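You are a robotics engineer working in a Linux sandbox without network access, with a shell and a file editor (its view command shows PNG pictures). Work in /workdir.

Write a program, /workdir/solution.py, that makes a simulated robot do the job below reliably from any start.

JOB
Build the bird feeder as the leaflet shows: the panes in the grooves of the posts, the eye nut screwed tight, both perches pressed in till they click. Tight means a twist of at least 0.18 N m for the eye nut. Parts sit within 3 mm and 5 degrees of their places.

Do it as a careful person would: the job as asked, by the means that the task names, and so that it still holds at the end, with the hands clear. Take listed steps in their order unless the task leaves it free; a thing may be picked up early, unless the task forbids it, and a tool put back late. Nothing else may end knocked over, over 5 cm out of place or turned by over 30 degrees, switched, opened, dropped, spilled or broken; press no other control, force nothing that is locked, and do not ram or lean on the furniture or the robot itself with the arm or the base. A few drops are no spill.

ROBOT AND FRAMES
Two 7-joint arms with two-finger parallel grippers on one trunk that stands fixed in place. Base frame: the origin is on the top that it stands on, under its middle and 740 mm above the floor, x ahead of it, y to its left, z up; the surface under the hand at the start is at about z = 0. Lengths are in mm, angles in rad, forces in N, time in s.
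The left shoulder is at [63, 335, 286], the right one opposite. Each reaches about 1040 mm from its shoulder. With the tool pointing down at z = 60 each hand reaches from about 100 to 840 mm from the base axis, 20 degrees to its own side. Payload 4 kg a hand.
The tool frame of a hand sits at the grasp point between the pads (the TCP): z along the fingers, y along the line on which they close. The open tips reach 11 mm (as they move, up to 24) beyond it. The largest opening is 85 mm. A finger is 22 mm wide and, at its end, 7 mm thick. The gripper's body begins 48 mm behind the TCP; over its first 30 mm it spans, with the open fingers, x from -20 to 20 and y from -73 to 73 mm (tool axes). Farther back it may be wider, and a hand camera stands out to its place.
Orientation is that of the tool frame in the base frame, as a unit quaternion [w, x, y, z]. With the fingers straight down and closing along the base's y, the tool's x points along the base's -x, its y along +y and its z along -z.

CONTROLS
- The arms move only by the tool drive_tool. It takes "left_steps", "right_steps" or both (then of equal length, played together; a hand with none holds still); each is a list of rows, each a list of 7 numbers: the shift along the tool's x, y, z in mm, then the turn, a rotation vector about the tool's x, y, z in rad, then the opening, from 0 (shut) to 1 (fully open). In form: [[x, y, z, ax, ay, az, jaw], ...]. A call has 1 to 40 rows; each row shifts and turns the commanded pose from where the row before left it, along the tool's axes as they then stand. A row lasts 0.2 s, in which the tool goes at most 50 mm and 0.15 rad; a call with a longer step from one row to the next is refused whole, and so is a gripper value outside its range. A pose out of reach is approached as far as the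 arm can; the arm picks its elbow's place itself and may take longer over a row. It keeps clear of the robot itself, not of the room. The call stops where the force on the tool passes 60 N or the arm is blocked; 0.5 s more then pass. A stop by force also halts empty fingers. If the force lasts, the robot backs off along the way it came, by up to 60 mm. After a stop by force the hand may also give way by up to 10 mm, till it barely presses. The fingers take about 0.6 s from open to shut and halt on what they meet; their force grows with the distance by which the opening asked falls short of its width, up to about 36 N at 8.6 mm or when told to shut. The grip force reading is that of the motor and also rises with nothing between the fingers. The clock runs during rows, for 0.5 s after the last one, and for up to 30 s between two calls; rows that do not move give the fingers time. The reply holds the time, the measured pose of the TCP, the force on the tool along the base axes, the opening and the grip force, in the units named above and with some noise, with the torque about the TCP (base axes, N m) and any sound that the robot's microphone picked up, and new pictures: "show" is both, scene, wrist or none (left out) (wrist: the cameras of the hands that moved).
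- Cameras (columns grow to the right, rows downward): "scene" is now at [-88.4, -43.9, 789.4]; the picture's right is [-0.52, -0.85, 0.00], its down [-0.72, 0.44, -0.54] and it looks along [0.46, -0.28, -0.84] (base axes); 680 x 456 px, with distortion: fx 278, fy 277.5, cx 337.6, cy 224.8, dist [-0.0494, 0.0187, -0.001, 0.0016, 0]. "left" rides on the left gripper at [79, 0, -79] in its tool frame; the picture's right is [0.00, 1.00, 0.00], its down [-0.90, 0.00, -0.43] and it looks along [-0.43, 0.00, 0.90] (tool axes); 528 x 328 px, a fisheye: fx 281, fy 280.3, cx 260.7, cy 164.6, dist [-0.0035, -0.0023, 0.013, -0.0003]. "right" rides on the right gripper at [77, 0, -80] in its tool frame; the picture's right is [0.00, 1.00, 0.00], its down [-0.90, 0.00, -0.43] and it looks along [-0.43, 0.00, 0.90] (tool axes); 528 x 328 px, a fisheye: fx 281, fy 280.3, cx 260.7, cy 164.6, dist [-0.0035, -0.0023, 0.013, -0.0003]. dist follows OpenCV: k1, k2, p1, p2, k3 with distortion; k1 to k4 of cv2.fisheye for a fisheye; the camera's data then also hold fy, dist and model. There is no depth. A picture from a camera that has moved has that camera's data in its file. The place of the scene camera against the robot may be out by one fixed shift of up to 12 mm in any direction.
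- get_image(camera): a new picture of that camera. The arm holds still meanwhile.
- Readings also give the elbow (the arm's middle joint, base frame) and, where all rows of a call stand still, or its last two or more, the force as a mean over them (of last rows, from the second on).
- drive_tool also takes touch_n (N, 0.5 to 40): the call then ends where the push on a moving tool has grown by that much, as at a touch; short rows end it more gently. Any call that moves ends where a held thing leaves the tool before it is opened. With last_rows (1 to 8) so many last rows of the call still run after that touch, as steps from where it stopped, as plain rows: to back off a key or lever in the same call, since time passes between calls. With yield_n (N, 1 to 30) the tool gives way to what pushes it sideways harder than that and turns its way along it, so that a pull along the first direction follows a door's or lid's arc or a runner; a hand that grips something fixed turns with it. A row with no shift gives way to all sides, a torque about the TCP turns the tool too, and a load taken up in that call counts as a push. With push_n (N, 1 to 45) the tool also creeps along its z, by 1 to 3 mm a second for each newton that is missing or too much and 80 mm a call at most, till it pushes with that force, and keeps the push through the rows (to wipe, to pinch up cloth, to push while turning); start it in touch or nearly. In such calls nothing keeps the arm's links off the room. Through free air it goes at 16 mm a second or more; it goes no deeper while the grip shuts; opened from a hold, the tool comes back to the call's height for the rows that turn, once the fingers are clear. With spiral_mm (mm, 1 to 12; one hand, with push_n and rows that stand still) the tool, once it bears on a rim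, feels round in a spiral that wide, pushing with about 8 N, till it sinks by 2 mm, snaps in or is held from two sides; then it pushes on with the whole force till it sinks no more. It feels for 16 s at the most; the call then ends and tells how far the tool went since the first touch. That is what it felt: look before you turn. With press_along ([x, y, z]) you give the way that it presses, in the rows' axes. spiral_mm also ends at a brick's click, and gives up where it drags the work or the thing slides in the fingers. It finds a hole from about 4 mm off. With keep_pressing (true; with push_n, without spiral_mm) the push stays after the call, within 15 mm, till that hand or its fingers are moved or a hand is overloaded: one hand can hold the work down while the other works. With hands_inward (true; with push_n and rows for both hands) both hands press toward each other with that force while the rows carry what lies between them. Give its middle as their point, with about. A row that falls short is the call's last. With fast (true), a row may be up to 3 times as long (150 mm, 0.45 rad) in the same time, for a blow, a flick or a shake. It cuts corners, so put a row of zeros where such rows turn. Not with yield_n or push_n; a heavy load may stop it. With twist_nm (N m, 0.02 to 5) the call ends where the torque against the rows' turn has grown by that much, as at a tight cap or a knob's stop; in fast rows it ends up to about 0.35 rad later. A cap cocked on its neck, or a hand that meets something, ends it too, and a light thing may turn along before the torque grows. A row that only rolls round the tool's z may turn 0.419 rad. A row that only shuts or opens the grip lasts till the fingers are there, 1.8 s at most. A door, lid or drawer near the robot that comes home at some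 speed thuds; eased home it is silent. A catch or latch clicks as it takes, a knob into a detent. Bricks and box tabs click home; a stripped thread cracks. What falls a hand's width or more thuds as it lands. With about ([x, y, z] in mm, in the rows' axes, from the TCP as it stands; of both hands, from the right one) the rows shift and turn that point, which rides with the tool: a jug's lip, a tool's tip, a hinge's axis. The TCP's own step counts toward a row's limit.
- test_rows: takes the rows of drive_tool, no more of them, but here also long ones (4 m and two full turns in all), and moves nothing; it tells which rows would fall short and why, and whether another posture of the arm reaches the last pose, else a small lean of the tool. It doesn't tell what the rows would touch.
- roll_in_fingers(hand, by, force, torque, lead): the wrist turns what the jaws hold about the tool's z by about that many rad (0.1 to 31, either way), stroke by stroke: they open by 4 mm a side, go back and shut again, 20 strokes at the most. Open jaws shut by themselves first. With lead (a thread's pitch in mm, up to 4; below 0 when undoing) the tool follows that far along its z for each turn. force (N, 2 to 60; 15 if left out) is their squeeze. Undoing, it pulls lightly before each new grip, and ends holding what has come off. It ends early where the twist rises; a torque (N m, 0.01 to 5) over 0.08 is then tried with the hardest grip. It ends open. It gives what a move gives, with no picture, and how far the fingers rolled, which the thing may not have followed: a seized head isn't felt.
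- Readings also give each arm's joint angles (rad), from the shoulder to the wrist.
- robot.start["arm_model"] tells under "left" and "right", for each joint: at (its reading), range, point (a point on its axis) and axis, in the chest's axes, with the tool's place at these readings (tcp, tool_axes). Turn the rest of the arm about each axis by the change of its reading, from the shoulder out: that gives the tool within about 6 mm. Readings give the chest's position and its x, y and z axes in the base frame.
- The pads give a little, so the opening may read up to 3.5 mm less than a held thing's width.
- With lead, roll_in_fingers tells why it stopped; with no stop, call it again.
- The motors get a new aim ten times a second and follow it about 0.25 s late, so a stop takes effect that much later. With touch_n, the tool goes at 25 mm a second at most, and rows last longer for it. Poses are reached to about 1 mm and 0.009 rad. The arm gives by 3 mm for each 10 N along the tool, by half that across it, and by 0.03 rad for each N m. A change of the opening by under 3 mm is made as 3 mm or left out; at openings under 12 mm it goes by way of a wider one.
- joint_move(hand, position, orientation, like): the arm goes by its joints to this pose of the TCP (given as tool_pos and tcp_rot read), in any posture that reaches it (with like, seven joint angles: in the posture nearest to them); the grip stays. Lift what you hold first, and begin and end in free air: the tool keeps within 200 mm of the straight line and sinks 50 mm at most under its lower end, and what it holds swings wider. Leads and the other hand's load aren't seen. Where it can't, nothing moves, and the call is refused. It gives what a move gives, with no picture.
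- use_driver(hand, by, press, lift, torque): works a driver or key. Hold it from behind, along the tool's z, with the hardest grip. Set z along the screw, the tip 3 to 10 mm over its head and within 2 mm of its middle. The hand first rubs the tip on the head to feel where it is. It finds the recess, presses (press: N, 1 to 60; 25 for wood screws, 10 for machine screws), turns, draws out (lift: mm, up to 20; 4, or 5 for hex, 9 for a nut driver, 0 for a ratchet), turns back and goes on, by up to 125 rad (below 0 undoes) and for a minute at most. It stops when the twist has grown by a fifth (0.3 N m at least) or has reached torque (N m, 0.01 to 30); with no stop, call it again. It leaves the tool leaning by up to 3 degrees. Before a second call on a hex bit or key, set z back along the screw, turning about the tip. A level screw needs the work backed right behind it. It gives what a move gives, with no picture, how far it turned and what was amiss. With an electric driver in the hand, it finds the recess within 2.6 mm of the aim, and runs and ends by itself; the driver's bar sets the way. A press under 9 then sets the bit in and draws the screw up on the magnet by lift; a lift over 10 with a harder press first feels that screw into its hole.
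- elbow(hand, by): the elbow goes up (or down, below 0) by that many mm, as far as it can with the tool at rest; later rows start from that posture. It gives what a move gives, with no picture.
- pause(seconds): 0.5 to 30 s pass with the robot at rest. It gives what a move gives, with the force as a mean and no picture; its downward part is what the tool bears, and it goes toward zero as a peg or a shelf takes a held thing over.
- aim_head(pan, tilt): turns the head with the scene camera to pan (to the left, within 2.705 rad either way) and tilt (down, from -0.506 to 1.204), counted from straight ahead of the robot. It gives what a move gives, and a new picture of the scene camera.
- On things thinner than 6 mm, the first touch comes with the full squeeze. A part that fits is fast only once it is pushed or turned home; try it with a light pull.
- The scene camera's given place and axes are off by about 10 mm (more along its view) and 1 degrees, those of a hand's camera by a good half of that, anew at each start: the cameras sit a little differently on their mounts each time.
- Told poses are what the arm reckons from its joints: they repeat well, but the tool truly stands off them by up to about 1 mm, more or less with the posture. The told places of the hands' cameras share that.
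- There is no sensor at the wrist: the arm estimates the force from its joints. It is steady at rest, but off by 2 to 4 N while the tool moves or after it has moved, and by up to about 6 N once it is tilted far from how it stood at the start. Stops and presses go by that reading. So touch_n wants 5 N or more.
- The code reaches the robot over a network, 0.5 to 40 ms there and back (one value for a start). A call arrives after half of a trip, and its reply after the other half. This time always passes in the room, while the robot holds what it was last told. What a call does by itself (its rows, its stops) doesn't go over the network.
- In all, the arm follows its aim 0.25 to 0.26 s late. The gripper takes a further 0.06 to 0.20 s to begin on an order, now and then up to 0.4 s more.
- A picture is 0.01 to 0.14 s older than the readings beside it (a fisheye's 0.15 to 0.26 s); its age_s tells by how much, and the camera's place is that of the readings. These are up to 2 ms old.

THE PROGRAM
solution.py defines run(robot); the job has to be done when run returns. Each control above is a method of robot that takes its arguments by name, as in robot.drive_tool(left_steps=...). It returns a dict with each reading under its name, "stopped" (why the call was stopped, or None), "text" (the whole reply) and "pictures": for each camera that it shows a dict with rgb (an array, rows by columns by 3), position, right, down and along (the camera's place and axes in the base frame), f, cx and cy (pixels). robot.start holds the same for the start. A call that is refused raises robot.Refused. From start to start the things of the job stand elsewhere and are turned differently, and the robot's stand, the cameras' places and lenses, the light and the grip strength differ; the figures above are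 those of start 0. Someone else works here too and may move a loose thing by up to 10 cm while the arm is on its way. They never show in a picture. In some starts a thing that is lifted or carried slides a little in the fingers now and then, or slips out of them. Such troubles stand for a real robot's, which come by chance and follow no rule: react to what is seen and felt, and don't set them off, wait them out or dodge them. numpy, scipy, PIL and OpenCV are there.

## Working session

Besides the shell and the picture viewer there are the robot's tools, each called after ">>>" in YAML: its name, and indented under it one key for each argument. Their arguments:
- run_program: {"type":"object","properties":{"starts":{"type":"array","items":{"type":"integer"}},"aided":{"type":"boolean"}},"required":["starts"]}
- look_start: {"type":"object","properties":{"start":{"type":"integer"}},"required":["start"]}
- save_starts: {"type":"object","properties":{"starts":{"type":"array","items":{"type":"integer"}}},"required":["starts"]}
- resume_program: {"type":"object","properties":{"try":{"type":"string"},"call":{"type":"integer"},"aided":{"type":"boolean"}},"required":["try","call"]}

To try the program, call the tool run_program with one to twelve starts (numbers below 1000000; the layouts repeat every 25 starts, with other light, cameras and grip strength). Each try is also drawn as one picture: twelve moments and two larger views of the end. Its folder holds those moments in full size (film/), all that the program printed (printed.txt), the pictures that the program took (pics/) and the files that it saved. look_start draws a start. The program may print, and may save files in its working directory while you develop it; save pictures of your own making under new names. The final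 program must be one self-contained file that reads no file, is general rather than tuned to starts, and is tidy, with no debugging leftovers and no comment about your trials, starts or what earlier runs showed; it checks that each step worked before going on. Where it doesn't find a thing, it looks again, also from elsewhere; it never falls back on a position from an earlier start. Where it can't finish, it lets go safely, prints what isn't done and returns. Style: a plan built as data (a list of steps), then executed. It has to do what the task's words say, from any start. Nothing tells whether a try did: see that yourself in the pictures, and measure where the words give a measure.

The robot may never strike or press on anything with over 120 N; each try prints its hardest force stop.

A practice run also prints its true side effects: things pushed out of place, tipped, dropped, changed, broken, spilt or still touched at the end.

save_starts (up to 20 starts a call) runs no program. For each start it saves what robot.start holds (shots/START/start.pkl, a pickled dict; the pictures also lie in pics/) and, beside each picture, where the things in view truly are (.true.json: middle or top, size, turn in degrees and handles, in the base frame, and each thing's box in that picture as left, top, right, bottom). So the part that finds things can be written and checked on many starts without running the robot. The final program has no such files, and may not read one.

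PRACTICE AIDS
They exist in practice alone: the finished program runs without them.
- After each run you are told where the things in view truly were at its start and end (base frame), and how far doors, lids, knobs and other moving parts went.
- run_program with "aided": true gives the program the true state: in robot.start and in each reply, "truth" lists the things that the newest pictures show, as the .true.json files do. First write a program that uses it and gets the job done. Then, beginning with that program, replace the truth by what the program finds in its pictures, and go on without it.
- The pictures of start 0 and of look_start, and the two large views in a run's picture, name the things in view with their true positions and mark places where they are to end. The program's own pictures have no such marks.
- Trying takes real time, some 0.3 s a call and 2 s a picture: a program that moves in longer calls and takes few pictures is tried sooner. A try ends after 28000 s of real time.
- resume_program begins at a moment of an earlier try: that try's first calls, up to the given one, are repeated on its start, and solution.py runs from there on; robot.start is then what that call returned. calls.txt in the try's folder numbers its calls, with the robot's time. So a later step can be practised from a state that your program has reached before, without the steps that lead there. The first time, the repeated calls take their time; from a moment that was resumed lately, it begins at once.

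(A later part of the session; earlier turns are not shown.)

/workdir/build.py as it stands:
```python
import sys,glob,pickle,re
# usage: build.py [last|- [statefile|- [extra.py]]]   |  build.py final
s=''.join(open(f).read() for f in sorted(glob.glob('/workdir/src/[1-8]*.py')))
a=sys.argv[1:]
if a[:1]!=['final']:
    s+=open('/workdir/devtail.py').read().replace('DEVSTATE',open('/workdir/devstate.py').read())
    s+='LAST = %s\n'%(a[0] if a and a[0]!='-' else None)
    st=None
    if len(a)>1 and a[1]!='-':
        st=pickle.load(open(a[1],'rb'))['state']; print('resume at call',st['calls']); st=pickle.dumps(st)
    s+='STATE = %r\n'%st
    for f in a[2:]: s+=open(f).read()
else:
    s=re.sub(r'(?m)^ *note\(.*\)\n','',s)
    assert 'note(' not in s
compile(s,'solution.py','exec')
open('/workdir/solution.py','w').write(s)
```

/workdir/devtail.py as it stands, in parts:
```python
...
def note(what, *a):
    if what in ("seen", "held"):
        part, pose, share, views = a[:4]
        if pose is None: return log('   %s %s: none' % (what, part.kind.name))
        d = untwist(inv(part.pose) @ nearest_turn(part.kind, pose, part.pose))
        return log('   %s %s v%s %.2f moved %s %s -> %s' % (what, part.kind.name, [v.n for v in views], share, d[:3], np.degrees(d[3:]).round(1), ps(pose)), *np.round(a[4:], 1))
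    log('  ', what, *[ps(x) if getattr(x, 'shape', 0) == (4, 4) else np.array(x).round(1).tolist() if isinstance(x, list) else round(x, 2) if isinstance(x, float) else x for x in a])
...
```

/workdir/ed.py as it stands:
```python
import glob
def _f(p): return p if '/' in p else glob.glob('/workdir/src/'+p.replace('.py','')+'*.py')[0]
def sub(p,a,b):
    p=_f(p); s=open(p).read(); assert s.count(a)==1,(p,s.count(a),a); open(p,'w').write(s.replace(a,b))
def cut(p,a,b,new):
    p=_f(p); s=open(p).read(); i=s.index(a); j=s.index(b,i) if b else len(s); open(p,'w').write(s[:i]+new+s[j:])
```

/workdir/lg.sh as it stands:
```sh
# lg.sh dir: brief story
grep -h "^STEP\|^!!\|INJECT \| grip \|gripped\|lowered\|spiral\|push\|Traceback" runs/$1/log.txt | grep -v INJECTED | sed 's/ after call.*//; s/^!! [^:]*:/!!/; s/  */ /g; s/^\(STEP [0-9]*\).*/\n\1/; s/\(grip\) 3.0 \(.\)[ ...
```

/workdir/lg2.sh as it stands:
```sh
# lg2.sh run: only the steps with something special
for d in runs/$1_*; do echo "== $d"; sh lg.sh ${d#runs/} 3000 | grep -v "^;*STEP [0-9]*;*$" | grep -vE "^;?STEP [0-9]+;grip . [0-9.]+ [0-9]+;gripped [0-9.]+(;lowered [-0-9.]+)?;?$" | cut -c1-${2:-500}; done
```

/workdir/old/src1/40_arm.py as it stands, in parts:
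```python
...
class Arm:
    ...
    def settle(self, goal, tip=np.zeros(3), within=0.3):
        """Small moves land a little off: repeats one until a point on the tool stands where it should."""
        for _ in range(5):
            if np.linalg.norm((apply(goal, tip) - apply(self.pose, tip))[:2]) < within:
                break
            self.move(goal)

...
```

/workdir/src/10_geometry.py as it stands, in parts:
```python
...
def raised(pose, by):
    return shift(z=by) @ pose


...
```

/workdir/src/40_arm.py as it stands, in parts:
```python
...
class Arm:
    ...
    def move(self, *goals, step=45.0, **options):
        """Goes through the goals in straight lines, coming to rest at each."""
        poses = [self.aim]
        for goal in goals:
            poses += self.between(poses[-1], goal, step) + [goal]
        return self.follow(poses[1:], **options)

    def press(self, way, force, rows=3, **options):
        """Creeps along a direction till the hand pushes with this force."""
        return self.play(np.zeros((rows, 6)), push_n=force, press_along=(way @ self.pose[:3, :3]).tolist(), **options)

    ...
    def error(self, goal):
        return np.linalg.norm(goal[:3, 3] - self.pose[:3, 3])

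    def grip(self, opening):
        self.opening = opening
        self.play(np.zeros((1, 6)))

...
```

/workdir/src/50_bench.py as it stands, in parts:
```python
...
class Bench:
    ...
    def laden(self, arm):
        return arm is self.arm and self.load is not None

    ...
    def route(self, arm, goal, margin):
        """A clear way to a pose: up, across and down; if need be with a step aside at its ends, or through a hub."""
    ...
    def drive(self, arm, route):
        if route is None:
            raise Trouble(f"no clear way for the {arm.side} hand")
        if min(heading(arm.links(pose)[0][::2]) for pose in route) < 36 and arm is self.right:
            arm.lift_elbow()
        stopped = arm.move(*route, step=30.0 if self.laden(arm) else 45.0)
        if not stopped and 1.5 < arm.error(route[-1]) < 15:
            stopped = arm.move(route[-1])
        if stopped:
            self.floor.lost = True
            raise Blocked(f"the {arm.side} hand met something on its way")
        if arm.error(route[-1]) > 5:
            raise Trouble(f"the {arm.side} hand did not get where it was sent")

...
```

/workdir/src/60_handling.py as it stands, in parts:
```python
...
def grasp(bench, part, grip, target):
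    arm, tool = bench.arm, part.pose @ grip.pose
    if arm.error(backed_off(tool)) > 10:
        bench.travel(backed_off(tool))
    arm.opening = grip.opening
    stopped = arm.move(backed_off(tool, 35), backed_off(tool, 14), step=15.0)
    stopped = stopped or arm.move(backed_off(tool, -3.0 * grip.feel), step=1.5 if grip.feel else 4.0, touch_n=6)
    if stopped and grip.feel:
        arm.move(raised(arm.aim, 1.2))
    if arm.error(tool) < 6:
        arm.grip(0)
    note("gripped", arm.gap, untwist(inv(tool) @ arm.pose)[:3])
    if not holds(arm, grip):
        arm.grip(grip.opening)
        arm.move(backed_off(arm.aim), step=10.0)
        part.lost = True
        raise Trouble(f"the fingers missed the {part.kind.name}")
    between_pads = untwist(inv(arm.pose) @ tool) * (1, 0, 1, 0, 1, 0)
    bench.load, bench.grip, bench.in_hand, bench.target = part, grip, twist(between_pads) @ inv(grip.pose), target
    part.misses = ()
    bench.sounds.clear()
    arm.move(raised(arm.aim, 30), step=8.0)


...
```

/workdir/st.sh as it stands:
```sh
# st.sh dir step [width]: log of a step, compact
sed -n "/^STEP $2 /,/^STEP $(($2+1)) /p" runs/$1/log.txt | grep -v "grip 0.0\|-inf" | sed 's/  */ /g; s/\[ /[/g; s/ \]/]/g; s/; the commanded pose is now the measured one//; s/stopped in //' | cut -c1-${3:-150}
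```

>>> resume_program:
  try: "033_start104"
  call: 480
  aided: true

```text
start 104: the program ran to its end; ended at 1021 s after 24 calls; force stops 0; side effects: none; picture: runs/034_start104/film.png
truly, at the start (base frame, mm): bird feeder floor middle [505.0, -218.0, 101.0], turned 105.0 degrees; seed cone middle [634.0, -11.0, 28.0], turned 86.0 degrees; grooved post middle [626.0, -597.0, 76.0], turned 89.0 degrees; feeder pane middle [426.0, -434.0, 58.0], turned 89.0 degrees; grooved post middle [627.0, -532.0, 76.0], turned 89.0 degrees; feeder pane middle [424.0, -558.0, 58.0], turned 89.0 degrees; grooved post middle [628.0, -467.0, 76.0], turned 179.0 degrees; feeder pane middle [526.0, -436.0, 58.0], turned 89.0 degrees; grooved post middle [630.0, -402.0, 76.0], turned -1.0 degrees; feeder pane middle [524.0, -560.0, 58.0], turned 89.0 degrees; feeder roof middle [478.0, 129.0, 42.0], turned 86.0 degrees; eye nut middle [499.0, -13.0, 27.0], turned 86.0 degrees; round perch middle [609.0, 126.0, 21.0], turned 86.0 degrees; round perch middle [658.0, 123.0, 21.0], turned 86.0 degrees; cream parts board middle [523.0, -498.0, 13.0], turned 89.0 degrees; leaflet middle [245.0, -246.0, 133.0], turned 91.0 degrees
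truly, at the end (base frame, mm): bird feeder floor middle [515.0, -207.0, 101.0], turned 103.0 degrees; seed cone middle [516.0, -207.0, 38.0], turned -38.0 degrees; grooved post middle [481.0, -263.0, 67.0], turned 13.0 degrees; feeder pane middle [560.0, -197.0, 80.0], turned -77.0 degrees; grooved post middle [571.0, -242.0, 67.0], turned 103.0 degrees; feeder pane middle [526.0, -253.0, 80.0], turned -167.0 degrees; grooved post middle [550.0, -152.0, 67.0], turned -166.0 degrees; feeder pane middle [505.0, -163.0, 80.0], turned 14.0 degrees; grooved post middle [460.0, -174.0, 67.0], turned -77.0 degrees; feeder pane middle [470.0, -218.0, 80.0], turned -76.0 degrees; feeder roof middle [515.0, -207.0, 161.0], turned 103.0 degrees; eye nut middle [515.0, -207.0, 214.0], turned 60.0 degrees; round perch middle [620.0, -183.0, 27.0], turned 103.0 degrees; round perch middle [410.0, -232.0, 27.0], turned 103.0 degrees; leaflet middle [245.0, -246.0, 133.0], turned 91.0 degrees; scrap tray middle [280.0, 315.0, 23.0], turned 90.0 degrees
END after call 504 cpu 10
```

```bash
cd /workdir && sh st.sh 034_start104 18 260
```

```text
STEP 18 lay perch 2 in its notches after call 480 t 0 cpu 1
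 grip 3.0 left 3.37 49 [660.62 167.1 42.3] [180. 55.2 86.4] [399.26 -189.58 47.16] [-179.9 55.1 103.2] 6.0
 <481> drive_tool {} 12 [329.3, -559.7, 340.9] [-0.7, -1.6, -1.2] [0.4, -0.22, 0.02] [-0.661, 0.103, 0.054, 1.639, -0.003, 1.398, 0.712] None
 <482> drive_tool {} 13 [657.3, 117.8, 114.6] [1.0, -0.4, 0.9] [0.12, 0.14, 0.03] [0.501, 0.969, 0.293, 0.951, -0.152, 1.271, -1.787] None
 <483> drive_tool {'show': 'wrist'} 1 [657.3, 118.2, 114.9] [0.9, -0.4, 1.0] [0.13, 0.12, 0.04] [0.501, 0.967, 0.293, 0.953, -0.152, 1.269, -1.787] None
 seen perch v[91] 0.79 moved [-4.78 -0.16 0.11] [0. -0.3 0.] -> [658.03 128.4 22.33] [0. -0.5 -93.6]
 <484> drive_tool {} 4 [658.1, 126.8, 114.2] [-0.6, 0.4, 1.5] [0.07, -0.1, 0.14] [0.48, 0.969, 0.33, 0.955, -0.229, 1.281, -1.99] None
 <485> drive_tool {'show': 'wrist'} 1 [658.2, 126.7, 114.4] [-0.7, 0.4, 1.3] [0.08, -0.1, 0.14] [0.48, 0.969, 0.33, 0.955, -0.229, 1.281, -1.988] None
 <486> drive_tool {} 17 [656.4, 129.0, 115.1] [-0.7, -0.2, 1.9] [-0.05, 0.08, 0.03] [0.244, 0.887, -0.168, 1.121, 0.147, 1.08, -0.084] None
 <487> drive_tool {'show': 'wrist'} 1 [656.5, 128.9, 115.1] [-0.8, -0.1, 2.0] [-0.05, 0.07, 0.03] [0.244, 0.887, -0.166, 1.121, 0.145, 1.08, -0.086] None
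 <488> drive_tool {} 17 [659.3, 129.9, 114.5] [-1.0, -0.4, 0.1] [0.16, -0.06, 0.03] [0.068, 1.042, -0.627, 0.93, 0.494, 1.328, 1.855] None
 <489> drive_tool {'show': 'wrist'} 1 [659.4, 129.8, 114.7] [-0.9, -0.5, 0.1] [0.16, -0.06, 0.03] [0.068, 1.042, -0.627, 0.93, 0.494, 1.328, 1.854] None
 seen perch v[91, 92, 93, 94] 0.83 moved [6.97 -0.18 -2.03] [-0. 1. -0.1] -> [657.42 121.44 20.37] [-0. 0.5 -93.7]
 <490> drive_tool {} 36 [662.9, 201.5, 67.3] [-3.6, 1.1, 1.3] [-0.07, -0.21, 0.79] [-0.304, 1.199, -0.241, 1.075, -0.731, 1.267, -0.953] None
 <491> drive_tool {} 5 [660.8, 175.8, 49.3] [-2.2, 1.4, 1.8] [-0.04, -0.01, 0.56] [-0.271, 1.218, -0.251, 1.103, -0.749, 1.206, -0.941] None
 <492> drive_tool {'touch_n': 6} 5 [659.6, 164.7, 41.2] [-2.4, 1.7, 3.2] [0.14, -0.14, 0.51] [-0.255, 1.229, -0.255, 1.114, -0.756, 1.18, -0.934] None
 <493> drive_tool {} 1 [660.7, 164.6, 41.5] [-2.2, 1.5, 2.6] [0.11, -0.19, 0.42] [-0.255, 1.229, -0.255, 1.108, -0.756, 1.183, -0.937] None
 gripped 9.9 [-0.47 0.49 -0.29]
 <494> drive_tool {} 5 [660.3, 164.4, 71.0] [-2.7, 0.4, 1.0] [-0.09, -0.13, 0.49] [-0.257, 1.176, -0.255, 1.122, -0.754, 1.208, -0.969] None
 <495> drive_tool {} 26 [398.4, -189.1, 72.6] [-2.3, 1.2, 1.8] [0.11, -0.18, 0.6] [0.627, 0.887, -0.197, 2.042, -2.527, 0.691, -0.003] None
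 <496> drive_tool {} 2 [398.7, -189.0, 73.9] [-2.6, 0.9, 1.3] [0.08, -0.27, 0.68] [0.625, 0.885, -0.197, 2.042, -2.527, 0.689, -0.005] None
 <497> drive_tool {'show': 'wrist'} 1 [398.7, -189.0, 73.8] [-2.6, 1.0, 1.4] [0.09, -0.28, 0.69] [0.625, 0.885, -0.197, 2.042, -2.527, 0.689, -0.005] None
 seen floor v[95] 0.82 moved [-0.07 1.37 -0.38] [0.2 -0.1 0.3] -> [513.87 -206.21 -0.53] [0.1 0. 13.4]
 held perch v[95] 0.93 moved [-0.11 0.02 -0.14] [0. -0.1 -0.] -> [408.41 -231.19 52.77] [-0.1 -0. -77.] 1.8 1.1 0.0
 <498> drive_tool {} 3 [398.5, -190.2, 62.0] [-2.6, 1.7, 0.9] [-0.09, -0.03, 0.48] [0.628, 0.916, -0.202, 2.039, -2.566, 0.709, 0.033] None
 <499> drive_tool {'touch_n': 6} 7 [399.1, -190.7, 53.6] [-1.7, 2.1, 0.2] [-0.15, -0.18, 0.44] [0.635, 0.937, -0.194, 2.033, -2.571, 0.724, 0.044] None
 entered False 6.19 [-1.7 2.1 0.2] 0 [0.21 -0.03 -4.75] [-0.15 -0.18 0.44]
 lowered 6.19 [-1.7 2.1 0.2]
 <500> drive_tool {} 1 [399.0, -190.7, 53.6] [-2.8, 1.9, 0.5] [-0.22, -0.07, 0.5] [0.635, 0.937, -0.194, 2.033, -2.571, 0.724, 0.044] None
 <501> drive_tool {} 4 [392.4, -162.6, 73.3] [-2.8, 0.6, 1.4] [0.07, -0.15, 0.8] [0.592, 0.873, -0.192, 2.121, -2.538, 0.747, 0.04] None
 <502> drive_tool {} 23 [329.5, 420.8, 340.7] [-1.8, 1.0, 0.1] [-0.2, -0.25, 0.03] [0.038, -0.073, 0.34, 1.819, 0.024, 1.393, 0.297] None
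 <503> drive_tool {} 9 [386.4, -232.0, 239.7] [-1.1, -0.7, -0.1] [0.13, -0.18, 0.09] [-0.087, 0.187, -0.442, 1.904, 0.094, 1.073, -0.394] None
 <504> drive_tool {'show': 'wrist'} 1 [386.4, -232.4, 239.9] [-1.1, -0.7, -0.1] [0.15, -0.18, 0.1] [-0.089, 0.185, -0.442, 1.906, 0.093, 1.073, -0.393] None
 seen floor v[96] 0.80 moved [-0.26 -0.03 0.81] [-0.2 0.1 -0.3] -> [513.9 -207.54 0.06] [-0. 0.1 13.1]
 seen perch v[96] 0.75 moved [-0.34 -0.36 -0.51] [0. -0. 0.1] -> [408.35 -231.83 26.8] [-0.1 -0. -76.7]
 inspected 0.75 [-0.34 -0.36 -0.51 0. -0.02 0.13]
!! END after call 504 cpu 10
```

```bash
cd /workdir && sed -n 480,492p runs/033_start104/calls.txt | tr '\n' ';'; echo; sed -n '1,30p' runs/034_start104/calls.txt | head -3; tail -24 runs/034_start104/calls.txt | head -15 | tr '\n' ';'; ls runs/033_start104 runs/033_start104/film | grep -v pkl | tr '\n' ' '; cat runs/033_start104/printed.txt | tail -5
```

```text
480 958.1 s drive_tool;481 965.1 s drive_tool;482 966.1 s drive_tool;483 969.5 s drive_tool;484 970.5 s drive_tool;485 971.2 s drive_tool;486 973.7 s drive_tool;487 975.2 s drive_tool;488 976.7 s drive_tool;489 977.7 s drive_tool;490 979.0 s drive_tool;491 980.7 s drive_tool;492 983.1 s drive_tool;
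1 5.4 s drive_tool
2 8.3 s drive_tool
3 9.0 s drive_tool
481 965.0 s drive_tool;482 968.4 s drive_tool;483 969.2 s drive_tool;484 970.7 s drive_tool;485 972.0 s drive_tool;486 976.2 s drive_tool;487 976.9 s drive_tool;488 981.0 s drive_tool;489 981.8 s drive_tool;490 989.8 s drive_tool;491 991.3 s drive_tool;492 992.8 s drive_tool;493 994.0 s drive_tool;494 995.5 s drive_tool;495 1003.6 s drive_tool;runs/033_start104: calls.txt film film.png log.txt pics printed.txt solution.py  runs/033_start104/film: 00_0s.png 01_39s.png 02_93s.png 03_136s.png 04_195s.png 05_284s.png 06_448s.png 07_620s.png 08_810s.png 09_947s.png 10_1111s.png 11_1233s.png slide pane 1 into its grooves: the pane does not go in
The eye nut took a twist of 0.32 N m.
lay perch 2 in its notches: the fingers missed the perch
lay perch 2 in its notches: the perch does not seem to sit as it should
END after call 590 cpu 101
```

```bash
cd /workdir && python3 - <<'EOF'
from ed import *
sub('40_arm','''    def press(self, way,''','''    def settle(self, goal):
        """If the hand is a little off the goal of its last move, it is given time, and then sent on by what is missing."""
        for waited in (False, True):
            if 1.5 < self.error(goal) < 15:
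                self.aim, self.landings = (self.pose, 1) if waited else (self.aim, self.landings)
                note("settle", waited, (self.pose - goal)[:3, 3])
                if stopped := self.move(goal, touch_n=6):
                    return stopped
        return None

    def press(self, way,''')
sub('50_bench','''        stopped = arm.move(*route, step=30.0 if self.laden(arm) else 45.0)
        if not stopped and 1.5 < arm.error(route[-1]) < 15:
            stopped = arm.move(route[-1])
        if stopped:
''','''        if arm.move(*route, step=30.0 if self.laden(arm) else 45.0):
''')
sub('50_bench','''        if arm.error(route[-1]) > 5:
''','''        arm.settle(route[-1])
        if arm.error(route[-1]) > 5:
''')
sub('60_handling','''        arm.move(raised(arm.aim, 1.2))
''','''        arm.move(raised(arm.aim, 1.2))
    elif not stopped and not grip.feel:
        arm.settle(tool)
''')
EOF
python3 build.py; awk 'length>130{print FILENAME": "FNR": "length}' src/*.py
```

```text
src/20_parts.py: 53: 131
src/25_kinds.py: 115: 133
src/35_search.py: 28: 131
src/40_arm.py: 141: 137
src/60_handling.py: 141: 180
src/60_handling.py: 319: 140
src/60_handling.py: 384: 133
```

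>>> run_program:
  starts: [115,116,118,119]
  aided: true

```text
start 115: the program ran to its end; ended at 838 s after 392 calls; force stops 0; side effects: none; picture: runs/035_start115/film.png
truly, at the start (base frame, mm): bird feeder floor middle [519.0, -231.0, 101.0], turned 97.0 degrees; seed cone middle [637.0, -27.0, 28.0], turned 88.0 degrees; grooved post middle [628.0, -605.0, 76.0], turned 88.0 degrees; feeder pane middle [431.0, -438.0, 58.0], turned 88.0 degrees; grooved post middle [631.0, -540.0, 76.0], turned 88.0 degrees; feeder pane middle [427.0, -562.0, 58.0], turned 88.0 degrees; grooved post middle [633.0, -475.0, 76.0], turned 178.0 degrees; feeder pane middle [531.0, -442.0, 58.0], turned 88.0 degrees; grooved post middle [635.0, -410.0, 76.0], turned -2.0 degrees; feeder pane middle [527.0, -566.0, 58.0], turned 88.0 degrees; feeder roof middle [476.0, 109.0, 42.0], turned 88.0 degrees; eye nut middle [502.0, -32.0, 27.0], turned 88.0 degrees; round perch middle [607.0, 110.0, 21.0], turned 88.0 degrees; round perch middle [657.0, 108.0, 21.0], turned 88.0 degrees; cream parts board middle [527.0, -504.0, 13.0], turned 88.0 degrees; leaflet middle [253.0, -216.0, 133.0], turned 88.0 degrees
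truly, at the end (base frame, mm): bird feeder floor middle [519.0, -232.0, 101.0], turned 96.0 degrees; seed cone middle [520.0, -231.0, 38.0], turned -163.0 degrees; grooved post middle [479.0, -283.0, 67.0], turned 6.0 degrees; feeder pane middle [565.0, -227.0, 80.0], turned -83.0 degrees; grooved post middle [571.0, -272.0, 67.0], turned 96.0 degrees; feeder pane middle [525.0, -278.0, 80.0], turned -174.0 degrees; grooved post middle [560.0, -181.0, 67.0], turned -173.0 degrees; feeder pane middle [514.0, -186.0, 80.0], turned -173.0 degrees; grooved post middle [469.0, -191.0, 67.0], turned -83.0 degrees; feeder pane middle [474.0, -236.0, 80.0], turned 97.0 degrees; feeder roof middle [520.0, -232.0, 161.0], turned 97.0 degrees; eye nut middle [519.0, -232.0, 214.0], turned 59.0 degrees; round perch middle [627.0, -220.0, 27.0], turned 96.0 degrees; round perch middle [412.0, -243.0, 27.0], turned 96.0 degrees; scrap tray middle [280.0, 315.0, 23.0], turned 90.0 degrees; teal t-shirt middle [264.0, -746.0, 44.0], its own corners (two of the hem, then the upper outer ends) [[257.0, -748.0, 33.0], [251.0, -743.0, 7.0], [325.0, -756.0, 6.0], [181.0, -777.0, 6.0]], the middle of its top edge [262.0, -804.0, 7.0], 15% lying open
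The eye nut took a twist of 0.34 N m.
END after call 391 cpu 63

start 116: the program ran to its end; ended at 872 s after 403 calls; force stops 0; side effects: none; picture: runs/035_start116/film.png
truly, at the start (base frame, mm): bird feeder floor middle [513.0, -219.0, 101.0], turned 92.0 degrees; seed cone middle [627.0, -52.0, 28.0], turned 82.0 degrees; grooved post middle [622.0, -577.0, 76.0], turned 86.0 degrees; feeder pane middle [431.0, -403.0, 58.0], turned 86.0 degrees; grooved post middle [627.0, -512.0, 76.0], turned 86.0 degrees; feeder pane middle [422.0, -527.0, 58.0], turned 86.0 degrees; grooved post middle [631.0, -447.0, 76.0], turned 176.0 degrees; feeder pane middle [531.0, -410.0, 58.0], turned 86.0 degrees; grooved post middle [636.0, -382.0, 76.0], turned -4.0 degrees; feeder pane middle [522.0, -534.0, 58.0], turned 86.0 degrees; feeder roof middle [482.0, 101.0, 42.0], turned 82.0 degrees; eye nut middle [492.0, -42.0, 27.0], turned 82.0 degrees; round perch middle [612.0, 87.0, 21.0], turned 82.0 degrees; round perch middle [662.0, 80.0, 21.0], turned 82.0 degrees; cream parts board middle [536.0, 53.0, 11.0], turned 82.0 degrees; leaflet middle [251.0, -245.0, 133.0], turned 90.0 degrees
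truly, at the end (base frame, mm): bird feeder floor middle [511.0, -219.0, 101.0], turned 91.0 degrees; seed cone middle [511.0, -219.0, 38.0], turned 52.0 degrees; grooved post middle [466.0, -266.0, 67.0], turned 2.0 degrees; feeder pane middle [556.0, -219.0, 80.0], turned 92.0 degrees; grooved post middle [558.0, -264.0, 67.0], turned 92.0 degrees; feeder pane middle [512.0, -266.0, 80.0], turned -178.0 degrees; grooved post middle [555.0, -172.0, 67.0], turned -178.0 degrees; feeder pane middle [509.0, -173.0, 80.0], turned -178.0 degrees; grooved post middle [463.0, -174.0, 67.0], turned -88.0 degrees; feeder pane middle [465.0, -221.0, 80.0], turned -89.0 degrees; feeder roof middle [510.0, -219.0, 161.0], turned 92.0 degrees; eye nut middle [510.0, -219.0, 214.0], turned 49.0 degrees; round perch middle [618.0, -216.0, 27.0], turned 91.0 degrees; round perch middle [403.0, -222.0, 27.0], turned 91.0 degrees; scrap tray middle [280.0, 315.0, 23.0], turned 90.0 degrees; teal t-shirt middle [264.0, -746.0, 44.0], its own corners (two of the hem, then the upper outer ends) [[257.0, -748.0, 33.0], [251.0, -743.0, 7.0], [325.0, -756.0, 6.0], [181.0, -777.0, 6.0]], the middle of its top edge [262.0, -804.0, 7.0], 15% lying open
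The eye nut took a twist of 0.29 N m.
END after call 402 cpu 69

start 118: the program ran to its end; ended at 2005 s after 834 calls; force stops 0; side effects: bf base on the floor; bf post0 on the floor; bf post2 on the floor; bf roof on the floor; bf eye on the floor; bf perch0 on the floor; picture: runs/035_start118/film.png
truly, at the start (base frame, mm): bird feeder floor middle [522.0, -249.0, 101.0], turned 87.0 degrees; seed cone middle [631.0, -25.0, 28.0], turned 85.0 degrees; grooved post middle [632.0, -606.0, 76.0], turned 88.0 degrees; feeder pane middle [435.0, -439.0, 58.0], turned 88.0 degrees; grooved post middle [635.0, -541.0, 76.0], turned 88.0 degrees; feeder pane middle [431.0, -563.0, 58.0], turned 88.0 degrees; grooved post middle [637.0, -476.0, 76.0], turned 178.0 degrees; feeder pane middle [535.0, -442.0, 58.0], turned 88.0 degrees; grooved post middle [639.0, -411.0, 76.0], turned -2.0 degrees; feeder pane middle [531.0, -566.0, 58.0], turned 88.0 degrees; feeder roof middle [477.0, 118.0, 42.0], turned 85.0 degrees; eye nut middle [495.0, -24.0, 27.0], turned 85.0 degrees; round perch middle [607.0, 113.0, 21.0], turned 85.0 degrees; round perch middle [657.0, 109.0, 21.0], turned 85.0 degrees; leaflet middle [250.0, -214.0, 133.0], turned 90.0 degrees; cream parts board middle [531.0, -504.0, 13.0], turned 88.0 degrees
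truly, at the end (base frame, mm): bird feeder floor middle [820.0, -13.0, -649.0], turned 50.0 degrees; seed cone middle [829.0, -20.0, -654.0], turned 60.0 degrees; grooved post middle [754.0, -18.0, -681.0], turned 50.0 degrees; feeder pane middle [837.0, 33.0, -644.0], turned -39.0 degrees; grooved post middle [779.0, -38.0, -594.0], turned 137.0 degrees; feeder pane middle [777.0, -37.0, -644.0], turned -40.0 degrees; grooved post middle [814.0, 53.0, -681.0], turned -41.0 degrees; feeder pane middle [819.0, -13.0, -600.0], turned 50.0 degrees; grooved post middle [838.0, 32.0, -594.0], turned -130.0 degrees; feeder pane middle [795.0, 8.0, -687.0], turned -130.0 degrees; feeder roof middle [863.0, -49.0, -671.0], turned 140.0 degrees; round perch middle [739.0, 56.0, -725.0], turned 50.0 degrees; scrap tray middle [280.0, 315.0, 23.0], turned 90.0 degrees; teal t-shirt middle [264.0, -746.0, 44.0], its own corners (two of the hem, then the upper outer ends) [[257.0, -748.0, 33.0], [251.0, -743.0, 7.0], [325.0, -756.0, 6.0], [181.0, -777.0, 6.0]], the middle of its top edge [262.0, -804.0, 7.0], 15% lying open; splint basket middle [270.0, -752.0, 28.0], turned 90.0 degrees; cream parts board middle [531.0, -504.0, 13.0], turned 88.0 degrees
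start the eye nut on the rod: the eye nut does not go in
The eye nut took a twist of 0.37 N m.
lay perch 2 in its notches: the floor is not where it was
lay perch 2 in its notches: the part slipped out of the fingers
lay perch 2 in its notches: the floor is not to be seen
GAVE UP at 18 lay perch 2 in its notches

start 119: the program ran to its end; ended at 840 s after 413 calls; force stops 0; side effects: none; picture: runs/035_start119/film.png
truly, at the start (base frame, mm): bird feeder floor middle [527.0, -245.0, 101.0], turned 99.0 degrees; seed cone middle [640.0, -31.0, 28.0], turned 89.0 degrees; grooved post middle [635.0, -613.0, 76.0], turned 90.0 degrees; feeder pane middle [432.0, -453.0, 58.0], turned 90.0 degrees; grooved post middle [635.0, -548.0, 76.0], turned 90.0 degrees; feeder pane middle [432.0, -577.0, 58.0], turned 90.0 degrees; grooved post middle [635.0, -482.0, 76.0], turned 180.0 degrees; feeder pane middle [532.0, -453.0, 58.0], turned 90.0 degrees; grooved post middle [635.0, -418.0, 76.0], turned 0.0 degrees; feeder pane middle [532.0, -577.0, 58.0], turned 90.0 degrees; feeder roof middle [477.0, 101.0, 42.0], turned 89.0 degrees; eye nut middle [505.0, -39.0, 27.0], turned 89.0 degrees; round perch middle [607.0, 104.0, 21.0], turned 89.0 degrees; round perch middle [657.0, 104.0, 21.0], turned 89.0 degrees; cream parts board middle [530.0, -515.0, 13.0], turned 90.0 degrees; cream parts board middle [536.0, 60.0, 11.0], turned 89.0 degrees
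truly, at the end (base frame, mm): bird feeder floor middle [599.0, -232.0, 101.0], turned 98.0 degrees; seed cone middle [599.0, -233.0, 38.0], turned -157.0 degrees; grooved post middle [560.0, -285.0, 67.0], turned 8.0 degrees; grooved post middle [651.0, -271.0, 67.0], turned 99.0 degrees; feeder pane middle [606.0, -278.0, 80.0], turned -171.0 degrees; grooved post middle [638.0, -180.0, 67.0], turned -172.0 degrees; feeder pane middle [553.0, -240.0, 80.0], turned 99.0 degrees; grooved post middle [547.0, -194.0, 67.0], turned -81.0 degrees; feeder pane middle [644.0, -226.0, 80.0], turned -81.0 degrees; feeder roof middle [599.0, -233.0, 161.0], turned 98.0 degrees; eye nut middle [599.0, -232.0, 214.0], turned 39.0 degrees; round perch middle [492.0, -248.0, 27.0], turned 98.0 degrees; round perch middle [706.0, -216.0, 27.0], turned 98.0 degrees; scrap tray middle [280.0, 315.0, 23.0], turned 90.0 degrees; teal t-shirt middle [264.0, -745.0, 44.0], its own corners (two of the hem, then the upper outer ends) [[257.0, -748.0, 33.0], [251.0, -743.0, 7.0], [325.0, -756.0, 6.0], [181.0, -777.0, 6.0]], the middle of its top edge [262.0, -804.0, 7.0], 15% lying open; splint basket middle [270.0, -752.0, 28.0], turned 90.0 degrees
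The eye nut took a twist of 0.54 N m.
END after call 412 cpu 53
```

```bash
cd /workdir && sh st.sh 035_start118 18 240 | head -50; sh st.sh 035_start118 16 200; sh st.sh 035_start118 17 200
```

```text
STEP 18 lay perch 2 in its notches after call 482 t 928.0 cpu 58
 grip 3.0 left -1.33 26 [611.5 156.51 35.91] [-180. -55. -94.6] [709.97 -181.83 42.99] [-154.8 -52.2 -114.2] 6.0
 seen perch v[91] 0.90 moved [-1.31 0.31 0.14] [-0. 0.2 0.1] -> [607.69 112.6 19.81] [-0. 0.2 85.5]
 gripped 10.1 [-0.72 0.73 0.69]
 settle False [-1.32 -0.3 -0.74]
 seen floor v[92] 0.91 moved [-0.66 -1.67 -0.18] [-0.1 0.1 0.2] -> [602.91 -219.22 -0.18] [0. -0. -3.6]
 held perch v[92] 0.98 moved [0.1 -0.39 0.2] [-0. 0.1 0.1] -> [710.47 -224.95 53.08] [-15.1 0.2 86.4] 8.4 7.1 0.0
 entered False 8.23 [-3.1 -3.3 2.1] 0 [0.54 0.45 -2.93] [0.17 -0.18 0.59]
 seen floor v[93] 0.91 moved [0.13 0.42 0.09] [-0. -0. 0.1] -> [603.07 -218.82 -0.09] [0. -0. -3.5]
 held perch v[93] 1.00 moved [0.23 0.09 0.03] [0. -0.1 0.] -> [710.18 -224.97 52.93] [-15. -0.1 86.3] 8.3 7.4 0.0
 [499 t966] touch [709.8, -182.6, 48.4] f [-1.2, 0.6, -2.3] m [-0.48, -0.03, 0.34] row 7 (left hand)
 entered True 7.0 [-1.2 0.6 -2.3] 0 [0.3 0.79 -3.95] [-0.48 -0.03 0.34]
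 [500 t969] heard: snap | row 3 (left hand): it sank and bears again, or is held from two sides
 spiral -1.0 [1.61 0.08 -1.]
 lowered -1.0 [0.1 -0.7 -2.]
 seen floor v[94] 0.26 moved [-0.78 2.31 0.13] [-0. 0.1 2.5] -> [602.43 -216.47 0.04] [-0. 0. -1.]
!! lay perch 2 in its notches: the floor is not where it was
 [504 t981] heard: thud, thud | row 19 (left hand): the held thing left the tool
!! lay perch 2 in its notches: the part slipped out of the fingers
 seen floor v[95, 96, 97] 0.04 moved [2.38 -11.09 0.45] [-0. 0. 1.6] -> [604.77 -230.03 0.36] [-0. -0. -1.8]
 seen floor v[98, 99, 100] 0.06 moved [8.18 -10.46 0.94] [-0. 0.1 1.1] -> [610.6 -229.75 0.86] [-0. 0. -2.4]
 seen plain board v[101, 102, 103] 1.00 moved [-0.07 -0.12 0.37] [0.1 -0.1 0.] -> [533.35 73.47 0.11] [0.1 -0. -4.5]
 seen floor v[101, 102, 103] 0.19 moved [5.37 -12.74 0.72] [-0. 0.1 3.6] -> [607.66 -231.86 0.64] [-0. 0. 0.1]
 seen board with the rack v[104, 105, 106] 0.97 moved [0.05 0.21 -0.05] [-0.3 -0.1 -0.1] -> [531.27 -504.24 0.24] [-0.2 -0.1 -2.1]
 seen floor v[104, 105, 106] 0.19 moved [41.42 -517.73 0.14] [0. -0. 74.] -> [613. -738.1 0.07] [-0. -0. 70.5]
 seen plain board v[107, 108, 109] 0.99 moved [0.14 -0.06 -0.29] [0. 0. -0.] -> [533.48 73.4 -0.17] [0.1 -0. -4.5]
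 seen perch: none
 seen perch v[107, 108, 109] 0.42 moved [145.01 72.04 -161.1] [-0.4 63.4 21.9] -> [622.42 147.09 72.66] [52.4 63.9 113.6]
 seen perch v[110, 111, 112] 0.07 moved [-1.74 -4.32 -1.02] [-0. 0.4 0.6] -> [627.09 146.51 73.42] [12. 64.2 115.2]
 seen perch: none
 seen perch v[101, 102, 103] 0.19 moved [-142.33 61.61 -139.95] [0.3 -59.5 21.1] -> [610.47 -140.13 94.7] [69. 53.7 -53.7]
 seen perch: none
 seen perch v[98, 99, 100] 0.55 moved [-452. 11.12 -207.31] [0. -3.7 3.3] -> [646.03 -453.03 32.95] [3.1 3.4 -90.3]
 settle False [-2.33 0.09 -0.5]
 settle True [-1.53 -0.11 -0.6]
 seen perch v[113, 114, 115] 0.31 moved [-2.11 -2.42 -5.48] [-0. 1.2 -1.5] -> [649.02 -454.85 27.65] [-6.1 -2.4 88.1]
 seen perch: none
 seen perch v[104, 105, 106] 0.50 moved [-528.92 276.43 -201.13] [-0. -0.5 1.9] -> [376.83 -511.28 11.04] [6. -0.3 88.]
 seen perch v[116, 117, 118] 0.49 moved [25.02 -1.04 -6.06] [0. 3.7 -0.8] -> [379.4 -486.31 5.25] [-30.8 3.3 86.8]
!! lay perch 2 in its notches: the floor is not to be seen
 seen floor v[119, 120, 121] 0.06 moved [-5.67 -1.39 0.34] [-0. 0.1 5.6] -> [597.32 -219.86 0.24] [-0. 0. 2.1]
 seen floor v[122, 123, 124] 0.08 moved [11.99 -7.44 0.01] [0. 0. 2.3] -> [614.58 -226.97 -0.07] [0. -0. -1.1]
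 seen plain board v[125, 126] 0.95 moved [0.67 -0.24 0.26] [0. 0. -0.1] -> [534.13 73.11 0.09] [0.1 0. -4.6]
 seen floor v[125, 126] 0.35 moved [-149.47 584.84 0.03] [-0. 0. 80.9] -> [489.35 374.02 -0.16] [-0. 0. 77.4]
 settle False [1.04 0.07 1.22]
 settle True [1.14 0.17 1.32]
 seen board with the rack v[127, 128, 129] 0.92 moved [0.08 -0.18 -0.16] [0.2 -0.1 0.1] -> [531.34 -504.42 0.08] [0. -0.2 -2.]
 seen floor v[127, 128, 129] 0.27 moved [94.02 -447.27 -0.13] [-0.1 0. -86.6] -> [669.77 -670.97 -0.16] [-0. -0. -90.1]
 settle False [1.6 -0.32 0.82]
 settle True [1.5 -0.22 -0.38]
STEP 16 lay perch 1 in its notches after call 451 t 862.6 cpu 53
 grip 3.0 left 4.94 0 [657.98 109.55 39.04] [179.7 -0.4 -94.6] [486.67 -210.3 42.29] [-149.9 -0. -93.5] 0.0
 settle False [-0.8 0.9 2.2]
 seen perch v[87] 0.95 moved [-0.74 0.32 0.04] [0. 0.2 -0.] -> [657.5 108.71 21.29] [0.3 0.6 85.4]
 gripped 9.7 [0.11 0.2 -0.21]
 seen floor v[88] 0.86 moved [-0.09 -0.83 0.17] [-0.1 0. -0.7] -> [603.27 -218.24 0.22] [-0.1 -0.1 -4.1]
 held perch v[88] 0.91 moved [0.21 0.01 0.27] [0. 0.2 0.1] -> [495.95 -211.05 53.29] [-30.3 0.4 86.7] 7.4 6.0 0.0
 entered False 4.24 [0.7 -0.8 -0.3] 0 [-0.19 3.1 -5.98] [0.09 0.3 0.26]
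 [464 t890] touch [486.8, -210.4, 42.8] f [1.0, -0.9, 1.4] m [0.2, 0.43, 0.31] row 7 (left hand)
 lowered 0.34 [1. -0.9 1.4]
 settle False [-0.5 -1.2 3.7]
 settle True [-0.2 -1.6 1.4]
 settle False [0.17 1.13 1.3]
 seen floor v[89] 0.92 moved [0.32 0.84 -0.02] [0.1 -0. 0.5] -> [603.65 -217.42 0.19] [0. -0.1 -3.7]
 seen perch v[89] 0.99 moved [-0.2 0.2 -0.6] [-0. 0.2 -0.3] -> [495.94 -210.73 26.38] [-30.1 -0. 86.]
 inspected 0.99 [-0.2 0.2 -0.6 -0. 0.2 -0.31]
STEP 17 press perch 1 in after call 472 t 902.1 cpu 55
STEP 17 press perch 1 in after call 472 t 902.1 cpu 55
 press left 4.9 [498.85 -162.63 55.16] [179.8 55. 86.2]
 [476 t915] touch [500.7, -162.7, 54.8] f [-3.1, -0.8, -1.4] m [-0.19, -0.06, 0.45] row 11 (left hand)
 touch [1.85 -0.07 -0.36] [-3.1 -0.8 -1.4]
 [477 t916] heard: snap
 pressed 15 [2.45 0.23 -1.06] [-6.5 4.9 15.4]
 settle False [-3.1 -0.9 1.]
 seen floor v[90] 0.96 moved [0.04 -0.18 -0.19] [0.1 -0. -0.1] -> [603.68 -217.6 0.01] [0.1 -0.1 -3.8]
 seen perch v[90] 0.97 moved [0.48 -0. -0.19] [0. -0.1 0.1] -> [496.1 -210.26 25.99] [-30.1 -0.1 86.]
 inspected 0.97 [0.28 0.2 -0.79 -0. 0.13 -0.19]
STEP 18 lay perch 2 in its notches after call 482 t 928.0 cpu 58
```

```bash
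cd /workdir && sh lg2.sh 035 300 | grep -v "STEP 18;grip l -1.33"; sh st.sh 035_start118 14 200; grep -h -B0 "entered True" runs/035_*/log.txt | cut -c1-140; grep -h "settle True" runs/035_start11[569]/log.txt | wc -l;  grep -h "settle False" runs/035_start11[569]/log.txt | wc -l
```

```text
== runs/035_start115
STEP 15;!! The eye nut took a twist of 0.34 N m.
STEP 19;!! END;

== runs/035_start116
STEP 15;!! The eye nut took a twist of 0.29 N m.
STEP 19;!! END;

== runs/035_start118
STEP 4;grip r 4.94 0;gripped 18.1;lowered 127.35;lowered -0.12
STEP 5;grip r 5.52 0;grip r 5.48 0;gripped 18.1;lowered 0.06
STEP 14;grip r 4.74 0;gripped 5.5;!! the eye nut does not go in;grip r 4.71 0;gripped 5.5
STEP 15;!! The eye nut took a twist of 0.37 N m.

== runs/035_start119
STEP 15;!! The eye nut took a twist of 0.54 N m.
STEP 19;!! END;

STEP 14 start the eye nut on the rod after call 259 t 506.8 cpu 49
 grip 3.0 right 4.74 0 [495.81 -23.82 49.04] [179.9 -0.1 84.6] [604.2 -220.3 237.25] [180. -0. -63.1] 0.0
 seen eye nut v[78] 0.87 moved [-0.54 -0.2 0.11] [-0.3 -0.1 2.6] -> [495.73 -23.22 9.15] [-0.2 -0.1 -92.9]
 gripped 5.5 [0.47 -0.3 0.05]
 seen floor v[79] 0.87 moved [-0.13 0.15 -0.01] [0.1 -0. 0.] -> [603.99 -220.38 0.24] [0. -0. -3.1]
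 held eye nut v[79] 1.00 moved [-1.21 0.17 -1.43] [0. -2.4 -0.] -> [604.78 -221.8 214.92] [0.3 -2.2 116.9] 1.9 4.4 8.0
 [269 t527] touch [603.0, -219.8, 245.1] f [-1.1, -4.1, 1.2] m [0.12, -0.11, 0.07] row 5 (right hand)
 entered True 6.54 [-1.1 -4.1 1.2] 0 [-1.18 0.63 2.53] [0.12 -0.11 0.07]
 seen floor v[80] 0.82 moved [1.86 0.04 0.09] [0. -0. 0.4] -> [605.84 -220.44 0.34] [0. -0. -2.7]
 held eye nut v[80] 0.89 moved [0.44 0. 0.] [0.1 -0.2 0.1] -> [603.51 -219.78 216.2] [-0.1 0.1 116.8] 3.8 2.8 0.0
 [274 t532] touch [604.4, -219.0, 244.9] f [0.0, -1.2, 1.5] m [0.11, -0.21, 0.02] row 3 (right hand)
 entered True 6.26 [0. -1.2 1.5] 0 [-0.07 0.5 2.26] [0.11 -0.21 0.02]
 seen floor v[81] 0.87 moved [-1.12 2.82 0.19] [-0.1 0. -0.2] -> [604.86 -217.57 0.53] [-0. -0. -2.9]
 held eye nut v[81] 0.94 moved [0.21 -0.01 -0.15] [0. -0.4 0.] -> [606.14 -219.89 216.35] [-0.1 -0.3 117.4] 3.7 3.4 0.0
 [279 t538] touch [604.0, -216.6, 245.2] f [-0.3, -1.7, -2.5] m [-0.22, -0.3, 0.07] row 6 (right hand)
 entered True 6.23 [-0.3 -1.7 -2.5] 0 [-0.95 0.46 2.23] [-0.22 -0.3 0.07]
!! start the eye nut on the rod: the eye nut does not go in
 seen plain board v[82] 1.00 moved [-0.07 0.01 -0.62] [-0.1 0. -0.1] -> [533.42 73.58 -0.25] [-0. 0. -4.5]
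 held eye nut v[82] 1.00 moved [0.08 0.01 -0.07] [-0.1 -0.4 -0.] -> [493.54 77.12 22.79] [-0.2 -0.4 175.7] 5.8 5.5 0.0
 [284 t547] touch [490.7, 77.1, 52.5] f [0.3, -0.9, 1.0] m [-0.1, -0.15, 0.1] row 5 (right hand)
 entered True 3.24 [0.3 -0.9 1.] 0 [0.32 -0.08 3.25] [-0.1 -0.15 0.1]
 grip 3.0 right 4.71 0 [493.58 76.73 47.77] [180. 0. -4.5] [604.75 -217.55 237.53] [-180. -0. -62.9] 0.0
 seen eye nut v[83] 0.95 moved [1.19 -0.45 0.08] [0.1 -0.2 -3.1] -> [492.4 77.27 7.85] [0.1 -0.2 172.4]
 gripped 5.5 [-0.12 0.26 -0.05]
 seen floor v[84] 0.90 moved [-0.41 0.48 -0.12] [0. -0. 0.3] -> [604.48 -217.07 0.4] [0. -0.1 -2.6]
 held eye nut v[84] 0.93 moved [0.14 -0.1 -0.02] [-0. -0.2 0.] -> [605.02 -217.06 217.24] [0. -0. 117.1] 3.9 2.2 0.0
 [296 t566] touch [604.0, -218.0, 240.3] f [-0.8, -1.7, -0.6] m [0.13, -0.28, 0.17] row 9 (right hand)
 entered True 2.83 [-0.8 -1.7 -0.6] 0 [-0.65 0.57 -1.17] [0.13 -0.28 0.17]
 seen floor v[85] 0.65 moved [-0.42 -0.6 0.05] [0. 0. -0.3] -> [604.02 -217.65 0.45] [0. -0.1 -2.9]
 seen eye nut v[85] 0.73 moved [-0.08 -0.36 1.65] [0.2 -0.1 1.1] -> [604.07 -218.67 201.84] [-0.1 -0.3 87.9]
 inspected 0.73 [-0.94 0.23 4.38 -0.1 -0.31 -29.07]
STEP 15 screw the eye nut tight after call 301 t 573.0 cpu 52
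   entered True 3.61 [0.  0.6 0.9] 0 [ 0.07  0.39 -0.39] [ 0.07  0.36 -0.12]
--
   entered True 3.91 [-0.6  0.8 -0.4] 0 [-0.42  0.13 -0.09] [-0.16 -0.18  0.1 ]
--
   entered True 102.89 [-1.2 -1.8  2.4] 0 [ 0.5  -0.38 -0.18] [ 0.3  -0.4  -0.03]
--
   entered True 102.99 [-0.4 -1.3  1.1] 0.8 [-0.64  1.1   0.05] [-0.11 -0.15  0.04]
--
   entered True 102.69 [-0.2 -1.   2.5] -0.8 [ 0.35 -1.04 -0.38] [ 0.12 -0.09  0.05]
--
   entered True 102.99 [-0.2 -0.7  2.4] 1.6 [0.06 1.1  0.05] [-0.22 -0.14  0.08]
--
   entered True 102.89 [0.1 0.5 2.3] -1.6 [ 0.2  -1.45 -0.23] [-0.01 -0.06 -0.04]
--
   entered True 6.54 [-1.1 -4.1  1.2] 0 [-1.18  0.63  2.53] [ 0.12 -0.11  0.07]
--
   entered True 6.26 [ 0.  -1.2  1.5] 0 [-0.07  0.5   2.26] [ 0.11 -0.21  0.02]
--
   entered True 6.23 [-0.3 -1.7 -2.5] 0 [-0.95  0.46  2.23] [-0.22 -0.3   0.07]
--
   entered True 3.24 [ 0.3 -0.9  1. ] 0 [ 0.32 -0.08  3.25] [-0.1  -0.15  0.1 ]
--
   entered True 2.83 [-0.8 -1.7 -0.6] 0 [-0.65  0.57 -1.17] [ 0.13 -0.28  0.17]
--
   entered True 7.0 [-1.2  0.6 -2.3] 0 [ 0.3   0.79 -3.95] [-0.48 -0.03  0.34]
--
   entered True 3.37 [-0.9 -0.1  1.7] 0 [ 0.63 -0.12 -0.63] [ 0.17 -0.21  0.17]
9
23
```

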